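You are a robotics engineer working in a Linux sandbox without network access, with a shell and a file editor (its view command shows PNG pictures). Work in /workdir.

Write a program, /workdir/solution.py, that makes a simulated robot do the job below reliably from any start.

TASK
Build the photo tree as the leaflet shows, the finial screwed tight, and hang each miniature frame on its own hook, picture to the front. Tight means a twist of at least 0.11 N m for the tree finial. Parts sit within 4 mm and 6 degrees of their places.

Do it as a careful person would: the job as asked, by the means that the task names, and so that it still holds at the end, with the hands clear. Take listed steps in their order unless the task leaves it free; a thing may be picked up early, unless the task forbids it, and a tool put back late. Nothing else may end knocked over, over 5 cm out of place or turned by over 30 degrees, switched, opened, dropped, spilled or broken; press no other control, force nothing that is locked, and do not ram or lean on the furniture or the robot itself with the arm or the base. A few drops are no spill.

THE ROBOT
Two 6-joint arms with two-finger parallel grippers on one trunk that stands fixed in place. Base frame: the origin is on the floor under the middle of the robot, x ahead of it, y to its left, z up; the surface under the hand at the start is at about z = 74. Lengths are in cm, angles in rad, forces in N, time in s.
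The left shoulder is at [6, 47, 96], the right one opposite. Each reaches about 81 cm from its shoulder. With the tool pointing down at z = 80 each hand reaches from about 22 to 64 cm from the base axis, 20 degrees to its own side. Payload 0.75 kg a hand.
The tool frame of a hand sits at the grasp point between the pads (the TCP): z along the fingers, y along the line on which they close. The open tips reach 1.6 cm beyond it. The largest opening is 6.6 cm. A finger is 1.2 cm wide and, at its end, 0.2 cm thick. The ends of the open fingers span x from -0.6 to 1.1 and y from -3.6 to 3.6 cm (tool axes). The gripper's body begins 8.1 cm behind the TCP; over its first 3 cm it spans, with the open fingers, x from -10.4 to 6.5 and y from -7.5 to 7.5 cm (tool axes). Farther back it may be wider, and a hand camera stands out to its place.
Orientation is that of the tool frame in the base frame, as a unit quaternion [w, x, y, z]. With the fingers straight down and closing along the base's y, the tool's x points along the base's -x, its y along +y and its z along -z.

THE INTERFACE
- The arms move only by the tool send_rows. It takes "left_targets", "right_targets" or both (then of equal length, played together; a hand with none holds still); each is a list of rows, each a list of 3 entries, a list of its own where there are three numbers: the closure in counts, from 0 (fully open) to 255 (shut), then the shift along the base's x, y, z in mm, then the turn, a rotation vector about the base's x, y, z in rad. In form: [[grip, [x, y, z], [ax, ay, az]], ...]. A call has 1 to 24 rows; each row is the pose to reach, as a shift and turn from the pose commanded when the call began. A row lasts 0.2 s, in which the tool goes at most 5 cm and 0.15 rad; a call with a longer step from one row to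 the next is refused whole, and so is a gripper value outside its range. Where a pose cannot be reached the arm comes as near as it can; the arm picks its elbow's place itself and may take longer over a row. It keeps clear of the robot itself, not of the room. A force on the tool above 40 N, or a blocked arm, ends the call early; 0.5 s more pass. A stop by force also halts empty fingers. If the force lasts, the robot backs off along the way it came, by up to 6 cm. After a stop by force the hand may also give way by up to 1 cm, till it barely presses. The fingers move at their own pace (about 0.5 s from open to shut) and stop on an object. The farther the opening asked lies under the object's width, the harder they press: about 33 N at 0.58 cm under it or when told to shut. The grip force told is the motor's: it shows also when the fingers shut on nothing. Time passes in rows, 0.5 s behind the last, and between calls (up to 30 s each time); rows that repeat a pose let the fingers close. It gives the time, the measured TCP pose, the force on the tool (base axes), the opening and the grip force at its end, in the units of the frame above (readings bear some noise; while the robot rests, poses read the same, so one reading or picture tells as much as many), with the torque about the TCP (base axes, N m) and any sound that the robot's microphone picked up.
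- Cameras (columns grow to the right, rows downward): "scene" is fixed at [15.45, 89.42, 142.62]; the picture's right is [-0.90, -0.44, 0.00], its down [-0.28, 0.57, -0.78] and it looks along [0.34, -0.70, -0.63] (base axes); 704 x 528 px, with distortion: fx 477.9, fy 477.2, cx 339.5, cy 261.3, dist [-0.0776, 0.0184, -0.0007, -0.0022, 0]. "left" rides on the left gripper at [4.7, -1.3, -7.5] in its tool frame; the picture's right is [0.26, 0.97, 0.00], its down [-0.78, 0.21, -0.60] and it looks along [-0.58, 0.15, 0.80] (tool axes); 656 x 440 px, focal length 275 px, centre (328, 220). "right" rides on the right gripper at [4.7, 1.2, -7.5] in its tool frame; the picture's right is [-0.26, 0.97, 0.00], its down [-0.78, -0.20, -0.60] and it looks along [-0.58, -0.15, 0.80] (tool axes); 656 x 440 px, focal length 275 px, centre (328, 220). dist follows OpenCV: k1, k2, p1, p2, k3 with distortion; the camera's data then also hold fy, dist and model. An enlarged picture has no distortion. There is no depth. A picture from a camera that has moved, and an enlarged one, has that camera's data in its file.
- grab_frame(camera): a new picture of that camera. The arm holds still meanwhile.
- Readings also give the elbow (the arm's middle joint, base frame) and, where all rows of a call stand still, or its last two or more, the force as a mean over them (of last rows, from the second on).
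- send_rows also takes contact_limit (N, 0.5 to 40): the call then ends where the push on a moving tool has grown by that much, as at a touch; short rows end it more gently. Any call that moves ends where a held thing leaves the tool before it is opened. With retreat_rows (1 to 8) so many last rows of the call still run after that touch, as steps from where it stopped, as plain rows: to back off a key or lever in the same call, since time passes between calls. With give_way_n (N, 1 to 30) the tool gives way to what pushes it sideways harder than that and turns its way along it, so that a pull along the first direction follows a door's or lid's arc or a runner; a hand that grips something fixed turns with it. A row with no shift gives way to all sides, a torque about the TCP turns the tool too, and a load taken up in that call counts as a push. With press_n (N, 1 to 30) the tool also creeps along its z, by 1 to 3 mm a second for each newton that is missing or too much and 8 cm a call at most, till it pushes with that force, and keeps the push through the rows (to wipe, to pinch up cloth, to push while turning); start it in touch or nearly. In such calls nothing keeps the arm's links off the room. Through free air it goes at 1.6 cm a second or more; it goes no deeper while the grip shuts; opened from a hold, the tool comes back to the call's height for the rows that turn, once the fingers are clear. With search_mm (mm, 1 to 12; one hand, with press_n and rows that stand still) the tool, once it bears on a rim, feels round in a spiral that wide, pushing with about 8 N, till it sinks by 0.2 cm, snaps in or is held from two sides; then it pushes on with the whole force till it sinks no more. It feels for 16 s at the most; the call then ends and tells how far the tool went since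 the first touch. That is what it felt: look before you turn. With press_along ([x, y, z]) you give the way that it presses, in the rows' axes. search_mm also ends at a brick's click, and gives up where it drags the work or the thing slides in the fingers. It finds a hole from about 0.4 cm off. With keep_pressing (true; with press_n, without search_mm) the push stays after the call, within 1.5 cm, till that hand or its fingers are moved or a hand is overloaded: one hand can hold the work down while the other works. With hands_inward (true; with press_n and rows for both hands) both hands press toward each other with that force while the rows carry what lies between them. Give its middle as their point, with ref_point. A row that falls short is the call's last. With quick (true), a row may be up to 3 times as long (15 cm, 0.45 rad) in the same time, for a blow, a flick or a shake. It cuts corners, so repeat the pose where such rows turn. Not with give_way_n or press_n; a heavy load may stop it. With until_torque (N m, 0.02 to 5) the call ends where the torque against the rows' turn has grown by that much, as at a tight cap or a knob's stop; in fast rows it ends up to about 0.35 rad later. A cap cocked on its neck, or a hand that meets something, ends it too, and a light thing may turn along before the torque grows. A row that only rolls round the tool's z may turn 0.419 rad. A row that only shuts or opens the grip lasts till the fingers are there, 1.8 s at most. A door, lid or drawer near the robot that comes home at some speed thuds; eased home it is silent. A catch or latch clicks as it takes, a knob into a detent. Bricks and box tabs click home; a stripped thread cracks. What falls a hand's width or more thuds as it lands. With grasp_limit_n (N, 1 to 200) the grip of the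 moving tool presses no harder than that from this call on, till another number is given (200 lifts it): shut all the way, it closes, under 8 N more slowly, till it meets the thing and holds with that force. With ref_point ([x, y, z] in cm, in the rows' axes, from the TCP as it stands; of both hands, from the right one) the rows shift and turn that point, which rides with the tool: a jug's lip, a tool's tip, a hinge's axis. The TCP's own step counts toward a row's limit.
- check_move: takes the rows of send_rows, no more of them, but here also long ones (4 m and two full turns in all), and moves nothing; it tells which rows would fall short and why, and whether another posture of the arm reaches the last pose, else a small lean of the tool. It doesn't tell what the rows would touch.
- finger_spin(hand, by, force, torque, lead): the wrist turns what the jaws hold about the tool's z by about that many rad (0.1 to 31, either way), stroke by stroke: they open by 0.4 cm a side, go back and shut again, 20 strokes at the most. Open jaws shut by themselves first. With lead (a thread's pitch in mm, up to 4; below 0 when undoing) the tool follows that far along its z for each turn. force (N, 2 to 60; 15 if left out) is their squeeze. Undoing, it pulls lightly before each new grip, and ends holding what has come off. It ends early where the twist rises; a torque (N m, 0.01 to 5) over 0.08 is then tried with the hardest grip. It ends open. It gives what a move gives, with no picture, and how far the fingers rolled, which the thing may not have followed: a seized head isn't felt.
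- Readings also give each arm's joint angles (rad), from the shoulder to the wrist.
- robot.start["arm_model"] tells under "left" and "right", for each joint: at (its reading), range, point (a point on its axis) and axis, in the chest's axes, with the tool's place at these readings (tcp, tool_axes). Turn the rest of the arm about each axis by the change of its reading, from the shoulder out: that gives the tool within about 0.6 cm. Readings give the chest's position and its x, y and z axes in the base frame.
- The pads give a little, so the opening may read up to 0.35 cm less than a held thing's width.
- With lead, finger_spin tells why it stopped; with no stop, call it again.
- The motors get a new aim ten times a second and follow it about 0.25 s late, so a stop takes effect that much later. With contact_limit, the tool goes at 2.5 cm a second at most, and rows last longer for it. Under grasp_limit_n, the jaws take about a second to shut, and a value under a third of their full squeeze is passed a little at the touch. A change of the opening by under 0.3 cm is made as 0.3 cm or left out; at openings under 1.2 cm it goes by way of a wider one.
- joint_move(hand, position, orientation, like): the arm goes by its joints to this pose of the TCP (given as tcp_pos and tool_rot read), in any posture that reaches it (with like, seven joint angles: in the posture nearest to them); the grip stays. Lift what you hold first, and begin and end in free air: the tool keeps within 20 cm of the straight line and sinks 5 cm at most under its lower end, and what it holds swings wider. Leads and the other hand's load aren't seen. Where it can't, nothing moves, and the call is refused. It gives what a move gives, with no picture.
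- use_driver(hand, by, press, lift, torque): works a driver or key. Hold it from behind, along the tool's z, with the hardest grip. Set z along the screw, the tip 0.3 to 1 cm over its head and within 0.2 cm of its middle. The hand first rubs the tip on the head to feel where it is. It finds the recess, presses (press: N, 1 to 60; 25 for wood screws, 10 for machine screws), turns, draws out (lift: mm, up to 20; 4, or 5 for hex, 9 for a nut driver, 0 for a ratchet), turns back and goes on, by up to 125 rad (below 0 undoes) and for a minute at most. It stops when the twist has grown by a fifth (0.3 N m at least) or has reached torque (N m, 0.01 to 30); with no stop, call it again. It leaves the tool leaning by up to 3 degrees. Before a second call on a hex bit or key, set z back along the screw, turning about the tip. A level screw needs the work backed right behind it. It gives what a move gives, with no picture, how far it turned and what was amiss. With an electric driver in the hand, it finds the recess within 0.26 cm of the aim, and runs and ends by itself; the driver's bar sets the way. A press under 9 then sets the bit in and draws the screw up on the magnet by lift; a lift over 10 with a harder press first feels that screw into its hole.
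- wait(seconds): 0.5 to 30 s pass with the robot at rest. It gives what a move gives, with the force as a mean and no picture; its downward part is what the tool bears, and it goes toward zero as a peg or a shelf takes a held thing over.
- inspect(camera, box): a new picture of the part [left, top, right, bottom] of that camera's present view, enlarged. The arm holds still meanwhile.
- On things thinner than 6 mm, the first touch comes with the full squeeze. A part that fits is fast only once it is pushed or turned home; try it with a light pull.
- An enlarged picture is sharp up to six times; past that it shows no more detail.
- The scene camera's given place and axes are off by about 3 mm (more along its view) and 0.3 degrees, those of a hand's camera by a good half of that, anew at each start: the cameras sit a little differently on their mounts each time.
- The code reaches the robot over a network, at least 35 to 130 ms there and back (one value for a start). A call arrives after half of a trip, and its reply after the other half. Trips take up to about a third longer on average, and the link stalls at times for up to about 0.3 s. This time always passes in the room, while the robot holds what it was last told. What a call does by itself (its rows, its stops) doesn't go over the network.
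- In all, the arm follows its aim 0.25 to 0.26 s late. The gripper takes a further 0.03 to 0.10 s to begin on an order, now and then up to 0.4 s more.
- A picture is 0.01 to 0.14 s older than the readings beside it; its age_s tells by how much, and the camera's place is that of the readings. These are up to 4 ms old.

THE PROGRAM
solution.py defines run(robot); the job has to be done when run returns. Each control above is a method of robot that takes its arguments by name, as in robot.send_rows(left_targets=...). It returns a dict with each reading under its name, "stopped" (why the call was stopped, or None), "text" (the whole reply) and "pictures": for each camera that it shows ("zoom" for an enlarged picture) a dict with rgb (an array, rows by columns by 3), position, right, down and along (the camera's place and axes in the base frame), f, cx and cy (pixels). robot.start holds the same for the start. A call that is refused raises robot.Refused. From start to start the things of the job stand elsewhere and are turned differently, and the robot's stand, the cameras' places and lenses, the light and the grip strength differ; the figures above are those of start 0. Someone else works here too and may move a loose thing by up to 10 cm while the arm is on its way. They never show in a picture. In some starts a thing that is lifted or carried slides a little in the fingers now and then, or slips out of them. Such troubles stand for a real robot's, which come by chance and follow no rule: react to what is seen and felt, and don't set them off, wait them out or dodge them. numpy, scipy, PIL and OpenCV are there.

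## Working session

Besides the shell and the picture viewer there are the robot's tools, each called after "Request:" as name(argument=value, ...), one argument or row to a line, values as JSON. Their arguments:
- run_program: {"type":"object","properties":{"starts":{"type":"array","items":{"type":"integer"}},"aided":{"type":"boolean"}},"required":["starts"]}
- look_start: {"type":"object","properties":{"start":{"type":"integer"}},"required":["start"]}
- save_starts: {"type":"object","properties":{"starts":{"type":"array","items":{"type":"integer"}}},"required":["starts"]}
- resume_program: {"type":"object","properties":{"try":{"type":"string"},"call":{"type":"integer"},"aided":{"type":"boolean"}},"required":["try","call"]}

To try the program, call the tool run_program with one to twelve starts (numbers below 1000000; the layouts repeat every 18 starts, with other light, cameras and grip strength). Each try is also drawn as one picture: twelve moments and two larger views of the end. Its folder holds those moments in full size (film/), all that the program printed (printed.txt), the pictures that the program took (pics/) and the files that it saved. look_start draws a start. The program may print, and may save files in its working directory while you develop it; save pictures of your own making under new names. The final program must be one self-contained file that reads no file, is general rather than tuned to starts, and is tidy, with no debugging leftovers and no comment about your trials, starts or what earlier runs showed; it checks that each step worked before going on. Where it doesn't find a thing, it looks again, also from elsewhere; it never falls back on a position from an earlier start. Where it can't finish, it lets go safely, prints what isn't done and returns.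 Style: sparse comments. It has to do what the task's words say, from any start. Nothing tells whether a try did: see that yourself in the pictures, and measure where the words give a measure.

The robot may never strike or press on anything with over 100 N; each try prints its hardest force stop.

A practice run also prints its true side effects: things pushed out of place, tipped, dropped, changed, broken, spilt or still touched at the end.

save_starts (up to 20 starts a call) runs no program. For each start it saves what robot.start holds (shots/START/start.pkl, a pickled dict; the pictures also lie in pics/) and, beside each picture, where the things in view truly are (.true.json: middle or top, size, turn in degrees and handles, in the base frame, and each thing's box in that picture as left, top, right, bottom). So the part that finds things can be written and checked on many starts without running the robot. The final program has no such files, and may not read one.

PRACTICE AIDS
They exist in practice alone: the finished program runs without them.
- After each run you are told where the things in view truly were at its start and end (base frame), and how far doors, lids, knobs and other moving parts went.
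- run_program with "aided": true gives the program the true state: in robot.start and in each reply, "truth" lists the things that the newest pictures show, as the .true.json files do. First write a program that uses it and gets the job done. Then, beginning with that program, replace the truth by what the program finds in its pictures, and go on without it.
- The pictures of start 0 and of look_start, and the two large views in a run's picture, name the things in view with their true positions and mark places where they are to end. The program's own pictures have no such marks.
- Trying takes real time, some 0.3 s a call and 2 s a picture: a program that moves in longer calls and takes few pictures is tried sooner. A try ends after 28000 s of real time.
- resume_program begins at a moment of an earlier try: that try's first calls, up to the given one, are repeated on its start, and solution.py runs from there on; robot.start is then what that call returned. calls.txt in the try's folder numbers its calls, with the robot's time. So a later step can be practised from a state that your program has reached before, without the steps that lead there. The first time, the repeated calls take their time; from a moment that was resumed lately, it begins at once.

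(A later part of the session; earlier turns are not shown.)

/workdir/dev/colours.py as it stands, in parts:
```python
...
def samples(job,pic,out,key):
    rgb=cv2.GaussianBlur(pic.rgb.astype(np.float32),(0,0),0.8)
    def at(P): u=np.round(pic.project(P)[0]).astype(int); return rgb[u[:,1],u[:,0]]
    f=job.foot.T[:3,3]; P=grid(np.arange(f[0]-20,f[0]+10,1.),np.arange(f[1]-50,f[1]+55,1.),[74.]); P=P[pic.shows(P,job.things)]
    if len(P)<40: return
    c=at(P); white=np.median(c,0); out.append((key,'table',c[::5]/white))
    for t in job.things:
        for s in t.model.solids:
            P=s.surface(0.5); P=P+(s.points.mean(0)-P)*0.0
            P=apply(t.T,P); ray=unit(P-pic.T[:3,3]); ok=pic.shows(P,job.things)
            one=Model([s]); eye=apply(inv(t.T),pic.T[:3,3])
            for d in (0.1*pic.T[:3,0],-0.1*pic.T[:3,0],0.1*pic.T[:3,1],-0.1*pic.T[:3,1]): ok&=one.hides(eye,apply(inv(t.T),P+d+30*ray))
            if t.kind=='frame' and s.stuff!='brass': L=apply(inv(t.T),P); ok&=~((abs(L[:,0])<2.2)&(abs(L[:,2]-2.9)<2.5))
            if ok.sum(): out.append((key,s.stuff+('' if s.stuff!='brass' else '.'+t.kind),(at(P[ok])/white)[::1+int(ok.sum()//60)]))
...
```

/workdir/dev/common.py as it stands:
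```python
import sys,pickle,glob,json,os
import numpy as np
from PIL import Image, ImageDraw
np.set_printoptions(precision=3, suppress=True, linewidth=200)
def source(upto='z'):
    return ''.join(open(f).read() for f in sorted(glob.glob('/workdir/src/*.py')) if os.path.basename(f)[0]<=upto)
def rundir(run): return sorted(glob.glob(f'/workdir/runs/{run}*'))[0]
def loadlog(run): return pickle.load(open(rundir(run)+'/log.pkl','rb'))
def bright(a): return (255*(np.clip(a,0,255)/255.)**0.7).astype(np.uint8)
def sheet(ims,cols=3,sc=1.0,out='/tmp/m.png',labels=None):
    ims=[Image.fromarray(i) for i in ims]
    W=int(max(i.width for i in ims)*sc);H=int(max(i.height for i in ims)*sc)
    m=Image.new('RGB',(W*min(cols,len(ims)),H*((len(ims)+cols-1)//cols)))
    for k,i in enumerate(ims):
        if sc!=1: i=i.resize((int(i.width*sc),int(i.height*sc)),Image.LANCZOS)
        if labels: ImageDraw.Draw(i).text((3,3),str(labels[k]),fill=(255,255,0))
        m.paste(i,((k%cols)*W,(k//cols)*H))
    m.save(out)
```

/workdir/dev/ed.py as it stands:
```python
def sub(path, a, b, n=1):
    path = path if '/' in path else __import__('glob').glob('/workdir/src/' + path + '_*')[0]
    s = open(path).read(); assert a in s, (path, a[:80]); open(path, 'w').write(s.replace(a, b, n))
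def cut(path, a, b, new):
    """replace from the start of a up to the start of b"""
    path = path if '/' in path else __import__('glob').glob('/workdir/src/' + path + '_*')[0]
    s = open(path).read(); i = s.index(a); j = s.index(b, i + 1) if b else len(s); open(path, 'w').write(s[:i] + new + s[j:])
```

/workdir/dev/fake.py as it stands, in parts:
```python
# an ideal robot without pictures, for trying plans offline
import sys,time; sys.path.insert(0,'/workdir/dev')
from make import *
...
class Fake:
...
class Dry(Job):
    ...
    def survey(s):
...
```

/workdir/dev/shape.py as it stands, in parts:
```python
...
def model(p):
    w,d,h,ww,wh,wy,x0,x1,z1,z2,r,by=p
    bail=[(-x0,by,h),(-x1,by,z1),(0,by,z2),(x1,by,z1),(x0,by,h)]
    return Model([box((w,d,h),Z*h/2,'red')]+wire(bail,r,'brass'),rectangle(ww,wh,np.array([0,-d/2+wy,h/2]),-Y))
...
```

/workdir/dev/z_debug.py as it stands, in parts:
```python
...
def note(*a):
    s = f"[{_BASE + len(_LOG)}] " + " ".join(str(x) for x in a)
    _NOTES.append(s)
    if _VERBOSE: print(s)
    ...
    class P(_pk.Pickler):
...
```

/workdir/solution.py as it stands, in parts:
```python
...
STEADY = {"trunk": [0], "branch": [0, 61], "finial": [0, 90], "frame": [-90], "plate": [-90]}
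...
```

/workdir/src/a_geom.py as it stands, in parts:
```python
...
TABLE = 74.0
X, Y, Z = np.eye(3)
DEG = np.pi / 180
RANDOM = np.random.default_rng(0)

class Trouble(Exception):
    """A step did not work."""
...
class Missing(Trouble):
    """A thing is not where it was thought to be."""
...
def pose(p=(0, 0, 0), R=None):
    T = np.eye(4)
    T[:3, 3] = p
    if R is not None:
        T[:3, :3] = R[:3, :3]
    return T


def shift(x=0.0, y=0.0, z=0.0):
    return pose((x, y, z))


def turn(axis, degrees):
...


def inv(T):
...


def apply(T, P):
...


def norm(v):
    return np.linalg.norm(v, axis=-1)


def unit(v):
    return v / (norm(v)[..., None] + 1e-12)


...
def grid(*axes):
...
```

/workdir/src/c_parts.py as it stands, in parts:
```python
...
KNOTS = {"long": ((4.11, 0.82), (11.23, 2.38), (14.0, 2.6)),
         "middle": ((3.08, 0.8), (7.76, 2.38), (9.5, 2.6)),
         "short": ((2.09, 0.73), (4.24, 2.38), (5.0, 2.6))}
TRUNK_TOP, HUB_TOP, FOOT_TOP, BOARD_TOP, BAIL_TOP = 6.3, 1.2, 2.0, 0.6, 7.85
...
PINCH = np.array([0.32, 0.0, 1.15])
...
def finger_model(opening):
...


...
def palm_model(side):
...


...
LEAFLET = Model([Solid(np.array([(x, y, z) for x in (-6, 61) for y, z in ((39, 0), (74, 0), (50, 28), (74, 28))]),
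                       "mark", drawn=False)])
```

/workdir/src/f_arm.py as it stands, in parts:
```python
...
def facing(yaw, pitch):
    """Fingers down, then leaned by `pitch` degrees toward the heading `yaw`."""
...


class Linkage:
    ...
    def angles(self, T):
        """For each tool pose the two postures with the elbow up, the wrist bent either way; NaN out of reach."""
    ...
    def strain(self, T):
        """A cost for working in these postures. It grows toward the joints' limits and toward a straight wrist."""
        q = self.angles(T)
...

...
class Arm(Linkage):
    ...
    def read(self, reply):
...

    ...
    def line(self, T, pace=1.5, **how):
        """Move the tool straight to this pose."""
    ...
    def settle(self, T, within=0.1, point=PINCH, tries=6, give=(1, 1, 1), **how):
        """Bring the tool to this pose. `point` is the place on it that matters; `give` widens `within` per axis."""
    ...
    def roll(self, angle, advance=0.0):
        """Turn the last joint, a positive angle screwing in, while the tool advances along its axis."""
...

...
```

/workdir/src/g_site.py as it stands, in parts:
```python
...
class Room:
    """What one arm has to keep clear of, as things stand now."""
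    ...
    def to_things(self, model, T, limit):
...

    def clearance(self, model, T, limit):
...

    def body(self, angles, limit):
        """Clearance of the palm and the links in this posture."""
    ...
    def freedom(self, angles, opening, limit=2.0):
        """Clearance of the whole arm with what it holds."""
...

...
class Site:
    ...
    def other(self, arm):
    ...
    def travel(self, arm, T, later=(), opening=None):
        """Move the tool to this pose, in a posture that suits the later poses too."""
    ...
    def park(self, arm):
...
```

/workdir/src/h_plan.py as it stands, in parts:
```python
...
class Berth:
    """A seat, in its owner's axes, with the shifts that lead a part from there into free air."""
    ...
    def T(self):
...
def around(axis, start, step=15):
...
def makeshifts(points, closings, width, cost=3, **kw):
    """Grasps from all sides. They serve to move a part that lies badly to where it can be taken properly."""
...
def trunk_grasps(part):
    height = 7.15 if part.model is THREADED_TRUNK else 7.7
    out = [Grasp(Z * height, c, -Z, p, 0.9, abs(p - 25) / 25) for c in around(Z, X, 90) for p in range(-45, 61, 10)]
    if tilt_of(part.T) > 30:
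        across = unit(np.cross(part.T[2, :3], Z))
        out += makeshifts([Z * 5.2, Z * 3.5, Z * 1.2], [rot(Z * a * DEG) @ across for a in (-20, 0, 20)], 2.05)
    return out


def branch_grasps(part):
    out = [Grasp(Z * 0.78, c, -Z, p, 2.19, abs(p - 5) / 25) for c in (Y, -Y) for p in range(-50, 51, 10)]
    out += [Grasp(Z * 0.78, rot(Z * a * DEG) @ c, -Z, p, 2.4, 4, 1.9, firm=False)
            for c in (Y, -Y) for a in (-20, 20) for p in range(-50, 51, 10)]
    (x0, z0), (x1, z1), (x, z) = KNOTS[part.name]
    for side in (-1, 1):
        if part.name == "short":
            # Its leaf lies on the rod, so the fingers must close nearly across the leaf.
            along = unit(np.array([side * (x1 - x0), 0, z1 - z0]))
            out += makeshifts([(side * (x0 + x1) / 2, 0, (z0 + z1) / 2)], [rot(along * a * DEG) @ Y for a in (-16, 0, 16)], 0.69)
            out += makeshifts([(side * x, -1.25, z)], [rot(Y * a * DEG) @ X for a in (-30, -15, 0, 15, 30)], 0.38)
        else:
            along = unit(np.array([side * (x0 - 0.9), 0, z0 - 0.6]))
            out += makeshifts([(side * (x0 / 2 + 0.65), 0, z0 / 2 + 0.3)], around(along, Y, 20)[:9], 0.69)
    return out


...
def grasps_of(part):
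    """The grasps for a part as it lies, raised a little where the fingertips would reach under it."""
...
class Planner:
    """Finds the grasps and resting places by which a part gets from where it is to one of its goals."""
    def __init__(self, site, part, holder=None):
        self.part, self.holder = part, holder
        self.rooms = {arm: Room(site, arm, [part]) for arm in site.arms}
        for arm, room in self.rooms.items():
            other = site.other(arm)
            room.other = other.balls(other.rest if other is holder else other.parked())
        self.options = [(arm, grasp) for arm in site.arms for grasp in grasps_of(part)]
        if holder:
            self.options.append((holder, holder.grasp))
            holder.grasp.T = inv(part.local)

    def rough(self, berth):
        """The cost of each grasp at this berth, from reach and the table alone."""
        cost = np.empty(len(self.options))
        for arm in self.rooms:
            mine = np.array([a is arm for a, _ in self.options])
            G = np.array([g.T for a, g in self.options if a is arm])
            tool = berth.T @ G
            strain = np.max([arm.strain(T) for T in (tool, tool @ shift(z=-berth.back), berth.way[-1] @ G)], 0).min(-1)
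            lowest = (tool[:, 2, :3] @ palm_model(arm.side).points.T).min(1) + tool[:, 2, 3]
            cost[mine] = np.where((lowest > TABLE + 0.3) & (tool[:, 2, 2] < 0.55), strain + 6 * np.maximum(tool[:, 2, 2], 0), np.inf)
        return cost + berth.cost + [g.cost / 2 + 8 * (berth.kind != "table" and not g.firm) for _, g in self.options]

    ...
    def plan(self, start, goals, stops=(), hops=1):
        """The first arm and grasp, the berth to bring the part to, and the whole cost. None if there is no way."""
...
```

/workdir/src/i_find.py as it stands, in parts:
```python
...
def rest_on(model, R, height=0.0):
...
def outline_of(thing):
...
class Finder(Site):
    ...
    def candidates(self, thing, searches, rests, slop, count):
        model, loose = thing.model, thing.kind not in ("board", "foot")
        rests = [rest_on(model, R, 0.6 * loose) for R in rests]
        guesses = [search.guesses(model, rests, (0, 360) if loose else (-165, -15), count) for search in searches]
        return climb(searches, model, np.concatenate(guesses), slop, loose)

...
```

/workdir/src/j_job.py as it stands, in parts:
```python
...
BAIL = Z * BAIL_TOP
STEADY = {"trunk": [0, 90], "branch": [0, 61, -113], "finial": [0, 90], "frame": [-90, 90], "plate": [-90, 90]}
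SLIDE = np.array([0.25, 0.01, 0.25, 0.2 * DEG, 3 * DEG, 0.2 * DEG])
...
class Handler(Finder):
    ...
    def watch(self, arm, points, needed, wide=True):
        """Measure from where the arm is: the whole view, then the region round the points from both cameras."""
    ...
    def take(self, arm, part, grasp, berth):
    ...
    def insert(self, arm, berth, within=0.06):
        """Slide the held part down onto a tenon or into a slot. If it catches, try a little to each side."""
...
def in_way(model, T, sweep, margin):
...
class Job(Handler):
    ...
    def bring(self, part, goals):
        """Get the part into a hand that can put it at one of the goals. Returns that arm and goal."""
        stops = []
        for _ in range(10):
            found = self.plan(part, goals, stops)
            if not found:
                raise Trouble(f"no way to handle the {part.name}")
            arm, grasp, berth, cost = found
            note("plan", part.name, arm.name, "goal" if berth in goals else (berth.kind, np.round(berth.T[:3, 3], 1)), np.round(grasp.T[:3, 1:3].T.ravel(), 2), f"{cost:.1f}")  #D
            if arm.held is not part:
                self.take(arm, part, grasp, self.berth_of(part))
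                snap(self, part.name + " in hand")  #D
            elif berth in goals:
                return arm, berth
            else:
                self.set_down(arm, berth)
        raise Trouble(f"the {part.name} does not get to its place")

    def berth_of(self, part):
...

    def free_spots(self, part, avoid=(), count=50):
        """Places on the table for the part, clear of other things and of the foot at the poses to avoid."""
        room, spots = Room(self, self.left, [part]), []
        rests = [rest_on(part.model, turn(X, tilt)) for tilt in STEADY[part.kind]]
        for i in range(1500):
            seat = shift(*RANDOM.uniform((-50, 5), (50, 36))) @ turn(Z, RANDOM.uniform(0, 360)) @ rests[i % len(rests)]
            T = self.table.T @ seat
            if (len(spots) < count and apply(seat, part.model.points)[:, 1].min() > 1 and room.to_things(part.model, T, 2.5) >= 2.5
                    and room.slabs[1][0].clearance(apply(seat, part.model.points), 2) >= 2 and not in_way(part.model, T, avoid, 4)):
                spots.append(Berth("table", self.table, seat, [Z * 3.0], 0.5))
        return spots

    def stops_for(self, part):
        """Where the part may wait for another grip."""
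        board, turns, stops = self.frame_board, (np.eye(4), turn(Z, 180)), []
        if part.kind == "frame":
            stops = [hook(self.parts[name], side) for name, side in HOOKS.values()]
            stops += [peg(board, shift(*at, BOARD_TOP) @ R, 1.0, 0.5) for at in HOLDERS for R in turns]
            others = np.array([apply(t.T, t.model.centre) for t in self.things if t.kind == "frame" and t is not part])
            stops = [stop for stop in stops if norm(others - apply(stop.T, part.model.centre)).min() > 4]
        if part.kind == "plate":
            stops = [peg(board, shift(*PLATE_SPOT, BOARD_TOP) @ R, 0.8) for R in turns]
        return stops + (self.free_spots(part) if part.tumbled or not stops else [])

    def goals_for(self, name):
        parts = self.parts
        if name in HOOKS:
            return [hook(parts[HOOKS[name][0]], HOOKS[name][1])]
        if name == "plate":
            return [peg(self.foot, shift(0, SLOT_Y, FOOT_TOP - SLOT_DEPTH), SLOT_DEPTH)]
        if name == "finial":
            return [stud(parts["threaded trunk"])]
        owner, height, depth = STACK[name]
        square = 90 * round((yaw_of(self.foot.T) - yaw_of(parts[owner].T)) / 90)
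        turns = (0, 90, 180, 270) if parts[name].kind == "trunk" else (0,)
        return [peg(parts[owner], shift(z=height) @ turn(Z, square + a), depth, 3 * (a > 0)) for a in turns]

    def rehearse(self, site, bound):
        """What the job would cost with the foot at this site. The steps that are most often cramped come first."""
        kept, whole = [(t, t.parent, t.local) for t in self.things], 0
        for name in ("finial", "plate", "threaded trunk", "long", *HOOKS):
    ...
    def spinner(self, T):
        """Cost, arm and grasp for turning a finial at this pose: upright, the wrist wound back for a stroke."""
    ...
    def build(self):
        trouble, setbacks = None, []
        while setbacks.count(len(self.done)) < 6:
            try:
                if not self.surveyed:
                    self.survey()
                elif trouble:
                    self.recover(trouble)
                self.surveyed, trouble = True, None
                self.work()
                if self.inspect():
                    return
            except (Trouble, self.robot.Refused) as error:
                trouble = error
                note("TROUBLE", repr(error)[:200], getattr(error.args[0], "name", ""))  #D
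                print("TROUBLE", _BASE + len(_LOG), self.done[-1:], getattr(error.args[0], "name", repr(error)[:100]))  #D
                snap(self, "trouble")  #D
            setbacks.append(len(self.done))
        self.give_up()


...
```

```bash
cd /workdir; python3 - <<'E'
import sys,glob,re; sys.path.insert(0,'/workdir/dev')
from ed import *
for f in glob.glob('/workdir/src/*.py'):
    s=open(f).read(); open(f,'w').write(s.replace('np.cross(','cross('))
sub('a','''def norm(v):
    return np.linalg.norm(v, axis=-1)
''','''def norm(v):
    return np.sqrt(np.square(v).sum(-1))


def cross(a, b):
    return np.roll(a * np.roll(b, -1, -1) - np.roll(a, -1, -1) * b, -1, -1) if False else CROSS(a, b)
''')
sub('a','''    return np.roll(a * np.roll(b, -1, -1) - np.roll(a, -1, -1) * b, -1, -1) if False else CROSS(a, b)''','''    a, b = np.asarray(a), np.asarray(b)
    return (a * b.take(NEXT, -1) - a.take(NEXT, -1) * b).take(NEXT, -1)''')
sub('a','X, Y, Z = np.eye(3)\n','X, Y, Z = np.eye(3)\nNEXT = np.array([1, 2, 0])\n')
sub('h','''        self.options = [(arm, grasp) for arm in site.arms for grasp in grasps_of(part)]''','''        self.options = list(itertools.product(site.arms, grasps_of(part)))''')
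E
cat > /tmp/c.py <<'E'
import sys; sys.path.insert(0,'/workdir/dev')
sys.argv+=['a','b']
from fake import *
print(cross(X,Y),cross([[1,2,3]],[4,5,7]),np.cross([1,2,3],[4,5,7]))
for L in (6,13,0):
    r=Fake(L); job=r.job=Dry(r); job.survey(); part=job.parts['short']; P=Planner(job,part); b=job.berth_of(part); c=P.rough(b)
    print(L,np.round(part.T[:3],2).tolist())
    for i in np.flatnonzero(np.isfinite(c))[:17]:
        arm,g=P.options[i]; T=b.T@g.T; room=P.rooms[arm]
        print(arm.name,g.width,'pt',np.round(apply(g.T,PINCH),1),'z',np.round(T[:3,2],2),'self',[round(m.clearance(apply(inv(g.T),part.model.cloud),1),2) for m in (finger_model(round(g.wide,1)),finger_model(round(g.width,1)),palm_model(arm.side))],'tips',round(room.clearance(finger_model(round(g.wide,1)),T,0.6),2),'body',round(room.body(arm.angles(T)[0],1.5),2),round(c[i],1))
E
python3 /tmp/c.py | sed 's/np.float64//g'
```

```text
[0. 0. 1.] [[-1  5 -3]] [-1  5 -3]
6 [[-0.12, -0.99, 0.0, 67.88], [0.99, -0.12, 0.0, 11.4], [0.0, 0.0, 1.0, 74.05]]
left 0.38 pt [ 5.  -1.2  2.6] z [ 0.74  0.09 -0.67] self [(-0.31), (-0.35), 1] tips -1.14 body -0.82 3.6
left 0.38 pt [ 5.  -1.2  2.6] z [ 0.86  0.11 -0.5 ] self [(-0.34), (-0.37), 1] tips -1.14 body -1.16 3.6
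left 0.38 pt [ 5.  -1.2  2.6] z [ 0.74  0.09 -0.67] self [(-0.12), (-0.22), 1] tips -1.14 body -0.18 3.6
left 0.38 pt [ 5.  -1.2  2.6] z [ 0.61 -0.14 -0.78] self [(0.13), (-0.3), 1] tips -0.28 body -2.12 2.9
left 0.38 pt [ 5.  -1.2  2.6] z [ 0.88 -0.02 -0.48] self [(-0.06), (-0.38), 1] tips -0.75 body -2.85 2.9
left 0.38 pt [ 5.  -1.2  2.6] z [ 0.76 -0.08 -0.65] self [(0.11), (-0.39), 1] tips -0.49 body -0.6 2.7
left 0.38 pt [ 5.  -1.2  2.6] z [ 0.61 -0.14 -0.78] self [(0.19), (-0.1), 1] tips -0.15 body -0.21 2.8
left 0.38 pt [ 5.  -1.2  2.6] z [ 0.63 -0.33 -0.7 ] self [(0.13), (-0.12), 1] tips -0.89 body -2.6 3.3
left 0.38 pt [ 5.  -1.2  2.6] z [ 0.46 -0.4  -0.79] self [(0.13), (0.06), 1] tips -1.11 body -2.04 3.3
left 0.38 pt [ 5.  -1.2  2.6] z [ 0.89 -0.14 -0.43] self [(0.13), (-0.3), 1] tips -0.89 body -3.01 2.5
left 0.38 pt [ 5.  -1.2  2.6] z [ 0.78 -0.24 -0.58] self [(0.14), (-0.19), 1] tips -0.9 body -0.66 4.0
left 0.38 pt [ 5.  -1.2  2.6] z [ 0.63 -0.33 -0.7 ] self [(0.12), (0.05), 1] tips -0.89 body -0.01 3.0
left 0.38 pt [ 5.  -1.2  2.6] z [ 0.46 -0.4  -0.79] self [(0.26), (0.06), 1] tips 0.07 body -0.05 3.0
13 [[0.17, -0.48, 0.86, 66.49], [0.98, 0.08, -0.15, 21.12], [0.0, 0.87, 0.48, 74.92]]
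left 0.38 pt [-5.  -1.2  2.6] z [ 0.66 -0.27 -0.7 ] self [(-0.43), (-0.39), 1] tips 0.2 body -1.48 3.3
left 0.38 pt [-5.  -1.2  2.6] z [ 0.7  -0.2  -0.69] self [(-0.4), (-0.35), 1] tips 0.29 body -1.45 3.2
left 0.38 pt [-5.  -1.2  2.6] z [ 0.72 -0.13 -0.68] self [(-0.33), (-0.42), 1] tips 0.05 body -1.48 3.1
left 0.38 pt [-5.  -1.2  2.6] z [ 0.73 -0.05 -0.69] self [(-0.38), (-0.4), 1] tips -0.41 body -1.49 3.3
left 0.38 pt [ 5.  -1.2  2.6] z [ 0.54 -0.15 -0.83] self [(-0.38), (-0.35), 1] tips 0.24 body -0.25 3.2
left 0.38 pt [ 5.  -1.2  2.6] z [ 0.54 -0.15 -0.83] self [(-0.38), (-0.39), 1] tips 0.22 body 0.7 2.4
left 0.38 pt [ 5.  -1.2  2.6] z [ 0.56 -0.13 -0.82] self [(-0.33), (-0.41), 1] tips 0.3 body 0.46 2.4
left 0.38 pt [ 5.  -1.2  2.6] z [ 0.56 -0.1  -0.82] self [(-0.34), (-0.4), 1] tips -0.32 body -0.06 3.1
left 0.38 pt [ 5.  -1.2  2.6] z [ 0.72 -0.13 -0.68] self [(-0.33), (-0.35), 1] tips -0.51 body -0.54 3.5
left 0.38 pt [ 5.  -1.2  2.6] z [ 0.56 -0.1  -0.82] self [(-0.34), (-0.39), 1] tips 0.4 body 0.0 2.5
left 0.38 pt [ 5.  -1.2  2.6] z [ 0.57 -0.07 -0.82] self [(-0.35), (-0.41), 1] tips 0.19 body 0.53 2.6
left 0.38 pt [ 5.  -1.2  2.6] z [ 0.73 -0.05 -0.69] self [(-0.4), (-0.41), 1] tips 0.19 body -0.33 2.7
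left 0.38 pt [ 5.  -1.2  2.6] z [ 0.57 -0.07 -0.82] self [(-0.36), (-0.41), 1] tips 0.19 body 0.77 2.5
left 0.38 pt [ 5.  -1.2  2.6] z [ 0.56 -0.05 -0.83] self [(-0.36), (-0.38), 1] tips 0.24 body 0.49 2.7
left 0.38 pt [ 5.  -1.2  2.6] z [ 0.83  0.11 -0.55] self [(-0.42), (-0.38), 1] tips 0.22 body -0.92 2.7
left 0.38 pt [ 5.  -1.2  2.6] z [ 0.71  0.03 -0.7 ] self [(-0.43), (-0.38), 1] tips 0.2 body 0.29 2.5
left 0.38 pt [ 5.  -1.2  2.6] z [ 0.56 -0.05 -0.83] self [(-0.25), (-0.39), 1] tips 0.22 body 0.84 2.7
0 [[0.6, -0.8, 0.0, 70.44], [0.8, 0.6, 0.0, 34.8], [0.0, 0.0, 1.0, 74.05]]
left 2.4 pt [0.  0.  0.8] z [ 0.54  0.35 -0.77] self [(-0.14), (-0.13), 1] tips 0.19 body -1.32 3.8
left 2.4 pt [0.  0.  0.8] z [ 0.64  0.42 -0.64] self [(-0.48), (-0.31), 1] tips 0.19 body -1.73 3.8
left 2.4 pt [0.  0.  0.8] z [ 0.54  0.35 -0.77] self [(-0.35), (-0.14), 1] tips 0.19 body -1.68 3.8
left 0.69 pt [-3.2  0.   1.6] z [ 0.35  0.24 -0.91] self [(0.23), (0.03), 1] tips -0.26 body -1.12 3.8
left 0.69 pt [-3.2  0.   1.6] z [ 0.27  0.05 -0.96] self [(0.47), (0.04), 1] tips -0.26 body -0.65 4.0
left 0.69 pt [-3.2  0.   1.6] z [ 0.35  0.24 -0.91] self [(0.38), (0.03), 1] tips -0.26 body -1.12 3.8
left 0.38 pt [-5.  -1.2  2.6] z [ 0.71 -0.03 -0.7 ] self [(0.13), (-0.12), 1] tips -1.14 body -1.12 2.8
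left 0.38 pt [-5.  -1.2  2.6] z [ 0.6   0.12 -0.79] self [(0.13), (0.07), 1] tips -0.47 body -0.76 1.9
left 0.38 pt [-5.  -1.2  2.6] z [ 0.46  0.27 -0.85] self [(0.36), (0.08), 1] tips 0.6 body -0.0 2.8
left 0.38 pt [-5.  -1.2  2.6] z [ 0.79 -0.18 -0.58] self [(0.14), (-0.19), 1] tips -1.14 body -1.11 3.6
left 0.38 pt [-5.  -1.2  2.6] z [ 0.71 -0.03 -0.7 ] self [(0.12), (0.06), 1] tips -0.56 body -1.12 2.6
left 0.38 pt [-5.  -1.2  2.6] z [ 0.6   0.12 -0.79] self [(0.26), (0.07), 1] tips 0.31 body -0.57 1.8
left 0.38 pt [-5.  -1.2  2.6] z [ 0.46  0.27 -0.85] self [(0.47), (0.08), 1] tips 0.6 body -0.26 2.8
left 0.38 pt [-5.  -1.2  2.6] z [ 0.6  -0.19 -0.78] self [(0.14), (-0.3), 1] tips -1.15 body -1.01 2.5
left 0.38 pt [-5.  -1.2  2.6] z [ 0.47 -0.06 -0.88] self [(0.24), (-0.02), 1] tips -0.74 body -0.58 2.7
left 0.38 pt [-5.  -1.2  2.6] z [ 0.32  0.08 -0.94] self [(0.24), (0.06), 1] tips 0.27 body 0.24 4.4
left 0.38 pt [-5.  -1.2  2.6] z [ 0.77 -0.42 -0.48] self [(-0.06), (-0.38), 1] tips -1.15 body -0.76 1.7
```

```bash
cd /workdir; python3 - <<'E'
import sys; sys.path.insert(0,'/workdir/dev')
from ed import *
sub('h','''    (x0, z0), (x1, z1), (x, z) = KNOTS[part.name]
''','''    out += makeshifts([(0, -0.6, 0.6), (0, 0.6, 0.6)], [Z], HUB_TOP)
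    (x0, z0), (x1, z1), (x, z) = KNOTS[part.name]
''')
E
(timeout 560 python3 -u dev/fake.py 13 0 6 1 7 2 5 8 3 > /tmp/f1.txt 2>&1 &  timeout 560 python3 -u dev/fake.py 17 10 12 16 15 9 11 14 4 > /tmp/f2.txt 2>&1; wait); cat /tmp/f1.txt /tmp/f2.txt | uniq | sed "s/array(//g; s/'table', //g; s/  */ /g" | cut -c1-330
```

```text
13 [37.1 5.1] ['long left goal [ 0.04 -0.77 0.6 12.0', "short left ([52.3 24.1", "short right ([ 38 12.6"] calls 317 rows 2661 cpu 61
TROUBLE 0 ['plate'] Trouble('no way to handle the finial')
Not done: finial, red, blue, green, yellow, white, purple
0 [38.7 7.8] ["short left ([51.7] 9.8"] calls 163 rows 1250 cpu 74
6 [38.7 7.9] ["short left ([50.1 11.2", "finial left ([45.] 6.7"] calls 317 rows 2591 cpu 41
1 [36.5 6.1] ['long left goal [ 0. 1. 0. 11.3'] calls 278 rows 2259 cpu 51
7 [36.5 6.1] ['long left goal [ 0.06 -0.5 0.8 11.4'] calls 276 rows 2244 cpu 70
2 [36.5 6.1] ['short left goal [-1. 0. 0. 11.5'] calls 287 rows 2346 cpu 46
5 [36.5 6.1] ["short left ([48.3 11.4"] calls 292 rows 2369 cpu 57
8 [38. 8.6] [] calls 273 rows 2148 cpu 63
3 [38. 8.5] ["purple right ('peg', [ 44.] 8.5"] calls 298 rows 2356 cpu 44
17 [36.5 6.1] ['short left goal [-0.87 0. -0. 11.3', "plate right ('peg', [ 31.4 11.0", 'plate right goal [ 1. 0. 0] 5.8'] calls 294 rows 2413 cpu 64
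10 [36.5 6.1] ['long left goal [ 0. 1. 0. 0. 11.1'] calls 280 rows 2315 cpu 61
12 [42.2 8.8] ['short left goal [-0.87 0. -0. 11.5'] calls 304 rows 2460 cpu 35
16 [39.5 8.5] ["plate right ('peg', [ 31.2 11.2", 'plate right goal [ 1. 0. 0] 5.9', "blue right ('peg', [ 39.7,] 6.8"] calls 311 rows 2443 cpu 81
15 [37.2 4.6] ['short left goal [ 0. 1. 0.] 4.6'] calls 291 rows 2377 cpu 19
9 [36.5 6.1] [] calls 280 rows 2280 cpu 63
11 [36.5 6.1] [] calls 286 rows 2306 cpu 56
14 [42.2 8.8] [] calls 300 rows 2447 cpu 16
4 [36.5 6.1] ['plate right goal [-1. 0. 0] 4.3'] calls 279 rows 2285 cpu 51
```

```bash
cd /workdir; cat > /tmp/p.py <<'E'
import sys; sys.path.insert(0,'/workdir/dev')
from ed import *
sub('h','8 * (berth.kind != "table" and not g.firm)','16 * (berth.kind != "table" and not g.firm)')
sub('j','''STEADY = {"trunk": [0, 90], "branch": [0, 61, -113], "finial": [0, 90], "frame": [-90, 90], "plate": [-90, 90]}''','''STEADY = {"trunk": [0, 0, 90], "branch": [0, 0, 0, 61, -113], "finial": [0, 90], "frame": [-90, 90], "plate": [-90, 90]}''')
sub('j','''            if name == "finial":
                whole += min(1.5 * self.spinner(goals[0].T)[0], 100)
''','''            if name == "finial":
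                whole += min(1.5 * self.spinner(goals[0].T)[0], 100)
                whole += 20 * (not Planner(self, part).plan(self.berth_of(part), [self.berth_of(part)]))
''')
cut('j','    def free_spots(','    def stops_for(','''    def free_spots(self, part, avoid=(), count=50):
        """Places on the table for the part, within reach, clear of other things and of the foot at the poses to avoid."""
        room, spots, model = Room(self, self.left, [part]), [], part.model
        rests = [(rest_on(model, turn(X, tilt)), 0.5) for tilt in STEADY[part.kind]]
        if part.parent in self.arms and not part.parent.grasp.firm:
            rests.append((rest_on(model, facing(0, 20) @ pose(R=part.local), 0.3), 20))
        for i in range(30 * count):
            rest, cost = rests[len(spots) % len(rests) if i % 3 else 0]
            seat = shift(*RANDOM.uniform((-50, 6), (50, 36))) @ turn(Z, RANDOM.uniform(0, 360)) @ rest
            T, points = self.table.T @ seat, apply(seat, model.points)
            if (len(spots) < count and min(norm((T[:3, 3] - arm.shoulder)[:2]) for arm in self.arms) < 64 and points[:, 1].min() > 2
                    and LEAFLET.clearance(points, 2) >= 2 and room.to_things(model, T, 2.5) >= 2.5 and not in_way(model, T, avoid, 4)):
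                spots.append(Berth("table", self.table, seat, [Z * 3.0], cost))
        return spots

    def shove(self, part):
        """Push a part that no grasp fits toward a free place, with the shut fingers."""
        spots = np.array([spot.T[:3, 3] for spot in self.free_spots(part, count=150)])
        cloud, centre, shut = apply(part.T, part.model.cloud), apply(part.T, part.model.centre), finger_model(0.0)
        turns = np.array([facing(yaw, pitch) @ turn(Z, roll) @ pose(-PINCH)
                          for yaw, pitch, roll in grid(range(0, 360, 20), range(5, 70, 15), (0, 90, 180))])
        turns[:, 2, 3] = cloud[:, 2].min() + min(np.ptp(cloud[:, 2]) / 3, 0.4) - (turns[:, 2, :3] @ shut.points.T).min(1)
        rooms, options = Planner(self, part).rooms, []
        for way in around(Z, X, 20):
            if min(rooms[self.left].to_things(part.model, pose(way * d + Z * 0.6) @ part.T, 1) for d in (1, 2, 3, 4)) > 0:
                behind = ((cloud - centre) @ way)[abs((cloud - centre) @ cross(Z, way)) < 0.8].min() - 1.3
                paths = np.stack([pose(centre * (1, 1, 0) + way * (behind + d)) @ turns @ shift(z=-back)
                                  for d, back in ((0, 3), (0, 0), (2, 0), (4, 0), (6, 0), (6, 3))], 1)
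                left = norm((spots - centre - 5 * way)[:, :2]).min()
                for arm in self.arms:
                    costs = arm.strain(paths).max(1)[:, 0] + left - 2 * paths[:, 1, 2, 2] ** 2
                    options += [(cost, arm, path) for cost, path in zip(costs, paths) if cost < np.inf]
        for _, arm, path in sorted(options, key=lambda option: option[0]):
            if (all(shut.clearance(apply(inv(T), cloud), 1) > 0.3 for T in path[:2])
                    and all(rooms[arm].freedom(q, 0, 0.5) > 0.06 for q in arm.angles(path)[:, 0])):
                note("shove", part.name, arm.name, np.round(path[4, :3, 3] - path[1, :3, 3], 1), np.round(path[1, :3, 2], 2))  #D
                self.park(self.other(arm))
                self.travel(arm, path[0], path, 0.01)
                before = part.T
                self.watch(arm, outline_of(part), [part])
                path = pose(part.T[:3, 3] - before[:3, 3]) @ path
                arm.settle(path[1], 0.12, tries=3, touching=True)
                arm.line(path[4], 0.5, touching=True)
                arm.line(path[5])
                raise Missing(part)

''')
sub('j','''            if not found:
                raise Trouble(f"no way to handle the {part.name}")''','''            if not found:
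                if part.parent not in self.arms and not part.berth:
                    self.shove(part)
                raise Trouble(f"no way to handle the {part.name}")''')
sub('j','setbacks.count(len(self.done)) < 6','setbacks.count(len(self.done)) < 9')
sub('i','''        rests = [rest_on(model, R, 0.6 * loose) for R in rests]
        guesses = [search.guesses(model, rests, (0, 360) if loose else (-165, -15), count) for search in searches]
''','''        guesses = []
        for search, level in itertools.product(searches, (0.3 * loose, FOOT_TOP)[:1 + (loose and self.foot in self.things)]):
            T = search.guesses(model, [rest_on(model, R, level) for R in rests], (0, 360) if loose else (-165, -15), count)
            off_foot = norm(T[:, :2] @ np.r_[model.centre, 1] - self.foot.T[:2, 3]) if self.foot in self.things else np.full(len(T), 99)
            guesses.append(T[off_foot < 8 if level == FOOT_TOP else (off_foot > 6.5) | (np.arange(len(T)) == 0)])
''')
E
python3 /tmp/p.py; awk -F'[][]' '$2>=629' runs/033_start16/notes.txt | grep -vE "down|SNAP|candidate" | cut -c1-150 | head -70
```

```text
[629] TESTDROP red [ 38.2 -17.7  83. ]
[629] TROUBLE Stopped('test drop') 
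[631] review {}
[632] review {}
[632] RELOCATE red
[636] rests ['20:0.37', '95:0.75', '96:0.74', '83:0.35', '83:0.32', '95:0.74', '0:0.34b'] 2
[636] pinned red [ 35.1 -17.4  75.8] -109 94 [0.86, 0.81]
[636] face red [0.22 0.98 0.03] [0.01]
[636] plan red right ('peg', array([ 39.4, -16.8,  74.6])) [-1.    0.    0.    0.   -0.67 -0.74] 16.1
[641] confirm red 0.83 [-0.1  0.1 -0. ]
[646] confirm red 0.81 [ 0. -0.  0.]
[649] gripped red 5.11 5.2 [ 0.8  0.9 -0.3 -0.1 -0.1  0.3]
[652] in hand red 0.72 [-1.   0.4 -1.   0.1 -0.4  0. ]
[653] face red [-0.11  0.27  0.96] [0.03]
[653] plan red right ('peg', array([ 39.4, -16.8,  74.6])) [-1.   -0.    0.01 -0.01 -0.67 -0.74] 17.5
[658] measure 0.66 0.70 [ 4.  -2.2 27.7 -0.4 -1.2 -0.2] slid [ 0.5  0.3  1.2 -0.1  0.6 -0.2] doubt 0.020
[661] measure 0.70 0.78 [-0.2 -1.  14.3 -0.4  0.   0. ] slid [ 0.2  0.  -0.  -0.1  0.3  0. ] doubt 0.026
[665] ready [ 0.2  0.4 11.8 -0.3 -0.1  0.5]
[671] measure 0.76 0.79 [ 0.1  0.1 -0.2  0.3 -0.2 -0.2] slid [-0.2 -0.2 -0.7  0.2 -0.5  0.1] doubt 0.029
[676] left red 0.76 [-0.4  0.1 -0.   0.1  0.1 -0. ]
[676] plan red right ('hook', array([41.7, -1.8, 85.1])) [-1.    0.    0.    0.    0.67 -0.74] 5.9
[681] confirm red 0.73 [ 0.2 -0.   0. ]
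[684] confirm red 0.78 [ 0.1 -0.  -0. ]
[687] gripped red 5.11 5.2 [ 0.8 -0.3 -0.5 -0.1 -0.2 -0.1]
[690] in hand red 0.81 [-0.3 -0.  -0.1 -0.2 -0.  -0.1]
[691] face red [-0.12 -0.91  0.39] [0.31]
[691] plan red right ('hook', array([36.9, 11.7, 92.5])) [-1.    0.   -0.    0.    0.67 -0.74] 9.0
[695] measure 0.60 0.70 [  2.9 -34.6  10.4   0.2  -0.4  -0.1] slid [-0.5  0.2  0.4 -0.1 -0.5 -0.1] doubt 0.033
[698] measure 0.60 0.69 [ -0.4 -24.1  11.   -0.1   0.2   0.3] slid [-0.1  0.   0.  -0.1 -0.1 -0.1] doubt 0.035
[701] measure 0.83 0.81 [-0.6  1.3 10.8  0.2 -0.  -0.5] slid [ 0.   0.  -0.1 -0.   0.  -0. ] doubt 0.097
[703] measure 0.83 0.87 [ 0.2  0.   2.3 -0.1 -0.1  0.1] slid [ 0.  -0.  -0.   0.   0.1  0. ] doubt 0.115
[707] tree [0.13 0.01] [-0.18 -1.04  0.43]
[710] left red 0.57 [-0.2 -1.8  0.3 -1.   0.1 -0.5]
[710] plan red left goal [-1.    0.    0.    0.    0.81 -0.59] 2.3
[715] WEAK [('red', array([0.38, 0.2 ]))]
[717] confirm red 0.62 [ 0.9 24.2 -6.1]
[717] TROUBLE Trouble('the red has moved') 
[721] review {'threa': '0.43', 'short': '0.47', 'finia': '0.46'}
[722] review {'short': '0.46', 'finia': '0.25'}
[722] plan red left goal [-1.    0.    0.    0.    0.81 -0.59] 2.3
[726] WEAK [('red', array([0.63, 0.5 , 0.15]))]
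[729] WEAK [('red', array([0.66, 0.5 , 0.24]))]
[732] confirm red 0.61 [7.6 2.4 0.2]
[737] confirm red 0.63 [-0.2  0.   0.2]
[740] gripped red 5.11 5.2 [ 0.9  0.6  0.5 -0.6 -0.  -0.3]
[743] tree [-1.98  1.86] [-1.47 -1.88 -0.74]
[745] WEAK [('red', array([0.58, 0.22]))]
[748] WEAK [('red', array([0.42, 0.57, 0.21]))]
[751] WEAK [('red', array([0.4 , 0.55, 0.22]))]
[751] TROUBLE Missing(<<run_path>.Thing object at 0x7fa469d6f850>) red
[752] review {'red': '0.33'}
[753] review {'red': '0.28'}
[753] plan red left goal [-1.   -0.04 -0.04 -0.01  0.8  -0.6 ] 0.4
[754] ASTRAY [ 0.06 -0.01  0.51 -0.44 -0.06  0.7 ] [ 1.23  0.35  1.67 -0.66  1.08  1.77] stopped in row 8 (left hand): the held thing left the tool; t
[754] TROUBLE Stopped('stopped in row 8 (left hand): the held thing left the tool; the commanded pose is now the measured one') 
[757] review {'upper': '0.21', 'threa': '0.12', 'long': '0.49', 'middl': '0.25', 'short': '0.27', 'finia': '0.47'}
[758] review {'upper': '0.19', 'threa': '0.11', 'long': '0.38', 'middl': '0.19', 'short': '0.16', 'finia': '0.34'}
[759] RELOCATE middle
[763] rests ['11:0.36', '71:0.40', '126:0.42', '174:0.38', '98:0.31'] 2
[766] rests ['17:0.42', '67:0.42', '114:0.43', '166:0.41', '96:0.32', '99:0.28'] 2
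[767] rests ['17:0.46', '74:0.50', '106:0.47', '151:0.44', '17:0.50'] 1
[779] rests ['8:0.32', '66:0.30', '114:0.32', '164:0.32', '56:0.19', '73:0.19', '56:0.11'] 2
[783] rests ['23:0.47', '73:0.49', '110:0.49', '165:0.47', '70:0.37', '69:0.37'] 1
[784] rests ['22:0.46', '73:0.49', '110:0.51', '166:0.46', '68:0.38'] 1
[787] rests ['3:0.40', '47:0.38', '116:0.39', '161:0.41', '112:0.35', '110:0.33', '111:0.27'] 2
[793] rests ['7:0.63', '78:0.56', '102:0.64', '167:0.64', '7:0.73', '8:0.53b'] 1
[793] pinned middle [37.6  8.1 91.5] -72 9 [0.73]
[796] RELOCATE red
[799] rests ['3:0.59', '94:0.45', '88:0.45', '93:0.61', '95:0.63', '87:0.55'] 1
[805] rests ['0:0.30', '90:0.30', '90:0.30', '90:0.30', '90:0.30', '93:0.02', '103:0.02'] 2
```

```bash
cd /workdir; C=4 S=0.56 python3 dev/show.py 033_start16 706 707 710 713 714 715 716 717 722 742 743 758
```

```text
(no output)
```

View /tmp/m.png

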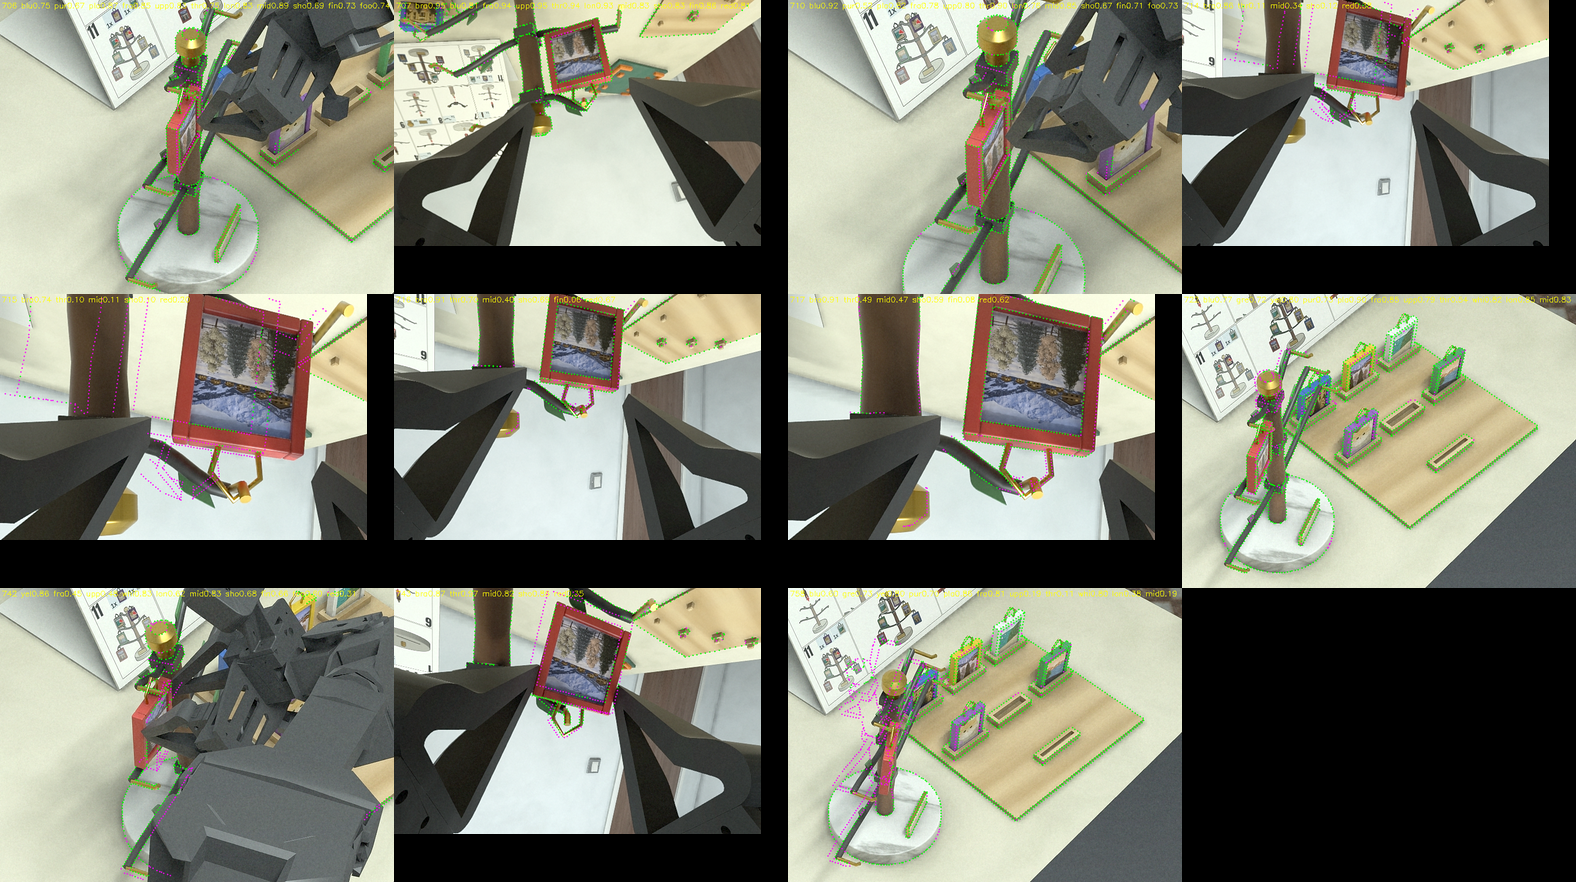

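```bash
cd /workdir; for r in 032_start0 032_start4 033_start9 033_start13; do echo == $r; grep -E "\] tree|FINAL|\] left (red|blue|green|yellow|white|purple)|twists" runs/$r/notes.txt | cut -c1-80 | awk '{printf "%s; ", $0} END {print ""}' | sed 's/  */ /g' | cut -c1-1800; done
```

```text
== 032_start0
[583] twists [-5.03 -7.27 -6.9 ] -0.0524201614025892; [586] twists [1.44 4.68 7.98] -0.06320406913151849; [589] twists [-1.94 -0.14 -3.65] -0.0015963837829688584; [592] twists [-1.72 0.33 -0.83] -0.029519482148991447; [593] twists [-1.44 0.88 -0. ] 0.01008174757393637; [630] tree [0.41 0.01] [-1.39 1.23 -0.14]; [633] left red 0.61 [ 0.3 0.6 -0.8 -0.1 0.1 -0.5]; [653] tree [0.11 0.04] [-1.39 1.15 -0.62]; [677] tree [-0.13 0.03] [-1.41 1.03 -0.53]; [680] left red 0.63 [-0. 0.5 0.1 0.2 -0.1 -0.3]; [721] tree [0.12 0.05] [-1.25 0.28 -0.96]; [724] left blue 0.41 [-1.7 1.3 -0.3 -0.1 1.4 0.1]; [763] tree [-0.07 0.02] [-1.32 0.09 -1.31]; [766] left green 0.71 [-0.3 -0.9 0.2 -0.5 0.1 0.5]; [799] tree [0.05 0.02] [-1.44 0.18 -1.53]; [802] left yellow 0.48 [-0. 2.1 -0.4 0.8 0.1 -0.2]; [843] tree [-0.01 -0.01] [-1.43 0.16 -1.39]; [846] left white 0.68 [-0.4 -0. 0.1 -0.4 0.3 0.4]; [883] tree [-0.02 0.01] [-1.39 0.23 -1.1 ]; [886] left purple 0.70 [ 1. -1.5 0.3 -1.5 -0.7 -0.7]; [894] FINAL [ 0.03 -0.01] [-1.47 0.07 -1.19] ['red', 'blue', 'green', 'yellow',; 
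== 032_start4
[592] twists [-5.29 -8.94 -7.91] -0.015584268162529388; [595] twists [2.08 5.87 8.28] -0.02758579305971029; [598] twists [2.1 1.11 0.35] 0.01683399880716927; [601] twists [ 1.85 0.76 -0.08] 0.05147890321208822; [602] twists [ 1.87 0.82 -0. ] -0.02609981202963154; [635] tree [ 0.61 -0.02] [ 1.6 0.66 -2.94]; [638] left red 0.62 [ 2. 0.3 0.3 0.3 -1.5 -0.1]; [654] tree [0.06 0.05] [ 1.67 1.06 -1.27]; [659] tree [0.07 0.05] [ 1.62 1.02 -1.22]; [677] tree [-0.19 0.03] [ 1.43 0.91 -1.32]; [679] left red 0.72 [ 0. 2.7 -0.1 1.6 -0.1 -0. ]; [712] tree [0.05 0.05] [ 1.76 1.06 -1.16]; [715] left blue 0.61 [ 0. 0.3 -0.2 0.2 0. 0.1]; [753] tree [-0.09 0.03] [ 1.74 0.99 -1.26]; [756] left green 0.59 [-1.2 0.1 0.2 -0.4 0.8 0.1]; [788] tree [0.06 0.04] [ 1.66 1.1 -1.18]; [791] left yellow 0.67 [ 0.3 -0.4 0.2 -0.8 -0.2 -0.1]; [834] tree [0.03 0.03] [ 1.68 1.16 -1.17]; [837] left white 0.57 [ 0.1 -0.6 0.1 -0.6 -0.1 -0.3]; [873] tree [0.03 0.02] [ 1.7 1.2 -1.09]; [876] left purple 0.68 [ 0.3 0.2 0.2 -0.3 -0.1 -0.7]; [884] FINAL [0.06 0.05] [ 1.76 1.26 -1.02] ['red', 'blue', 'green', 'yellow', '; 
== 033_start9
[614] twists [-4.15 -9.54 -8.32] -0.0743552707319407; [617] twists [0.78 3.06 8.18] -0.06880258972047375; [620] twists [-3.98 -3.66 -3.53] 0.04757166313178106; [623] twists [-3.22 -2.36 -0.72] -0.06933216745822782; [624] twists [-2.98 -1.88 -0. ] -0.01680728845622861; [655] tree [0.13 0.06] [-2.67 -0.96 -0.22]; [657] left red 0.65 [-0.3 0.5 0.5 0.5 0.1 -0.9]; [674] tree [0. 0.1] [-2.66 -2.31 -0.61]; [695] tree [-1.5 -0.17] [-1.49 -0.9 0.34]; [697] left red 0.75 [ 1.2 2.8 0.3 0.3 -1. -1.5]; [727] tree [0.04 0.07] [-1.46 -1.4 0.01]; [729] left blue 0.73 [-1.3 -0.8 -0.6 -0.4 0.9 0.1]; [766] tree [-1.98 -1.24] [-1.62 -2.43 -1.65]; [772] left green 0.66 [-0.4 -4.1 -0.3 0.6 0.3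 3.2]; [800] tree [-1.96 -1.67] [-1.66 -1.76 -1.71]; [802] left yellow 0.71 [-1.2 1. 0.6 0.8 0.8 -0.9]; 
== 033_start13
[747] twists [-4.14 -8.64 -8.34] -0.023051173644050817; [750] twists [1.82 4.59 7.9 ] -0.07466315302046467; [753] twists [ 2.52 1.89 -3.44] -0.003782096321775029; [756] twists [ 2.43 1.89 -0.78] -0.0032410799946338336; [757] twists [2.69 2.41 0. ] -0.04294402054256251; [792] tree [ 0.91 -0.13] [2.49 2.35 0.62]; [795] left red 0.68 [-0.1 1. 0.1 0. 0. -0.4]; [816] tree [ 0.01 -0.05] [2.43 2.21 0.27]; [841] tree [-0.3 -0.02] [ 2.45 -1.44 -3.56]; [844] left red 0.69 [-0.1 -1.2 -0. -0.7 -0. 0.2]; [901] tree [-0.05 -0.01] [ 2.38 -1.57 -3.56]; [904] left blue 0.70 [-0.1 0.5 0.3 0. 0.2 -0.7]; [938] tree [-0.21 -0.05] [ 0.9 -2.06 -4.16]; [941] left green 0.61 [ 0.5 -1.5 -0.1 -0.4 -0.5 0.4]; [976] tree [-0.04 -0.05] [ 0.93 -2.02 -4.07]; [979] left yellow 0.71 [-0.1 -0.6 0.2 -0.5 0.1 -0.1]; [1011] tree [ 0. -0.04] [ 0.77 -1.83 -3.31]; [1014] left white 0.63 [ 0.2 -0.7 0. -1.5 -0.1 1.3]; 
```

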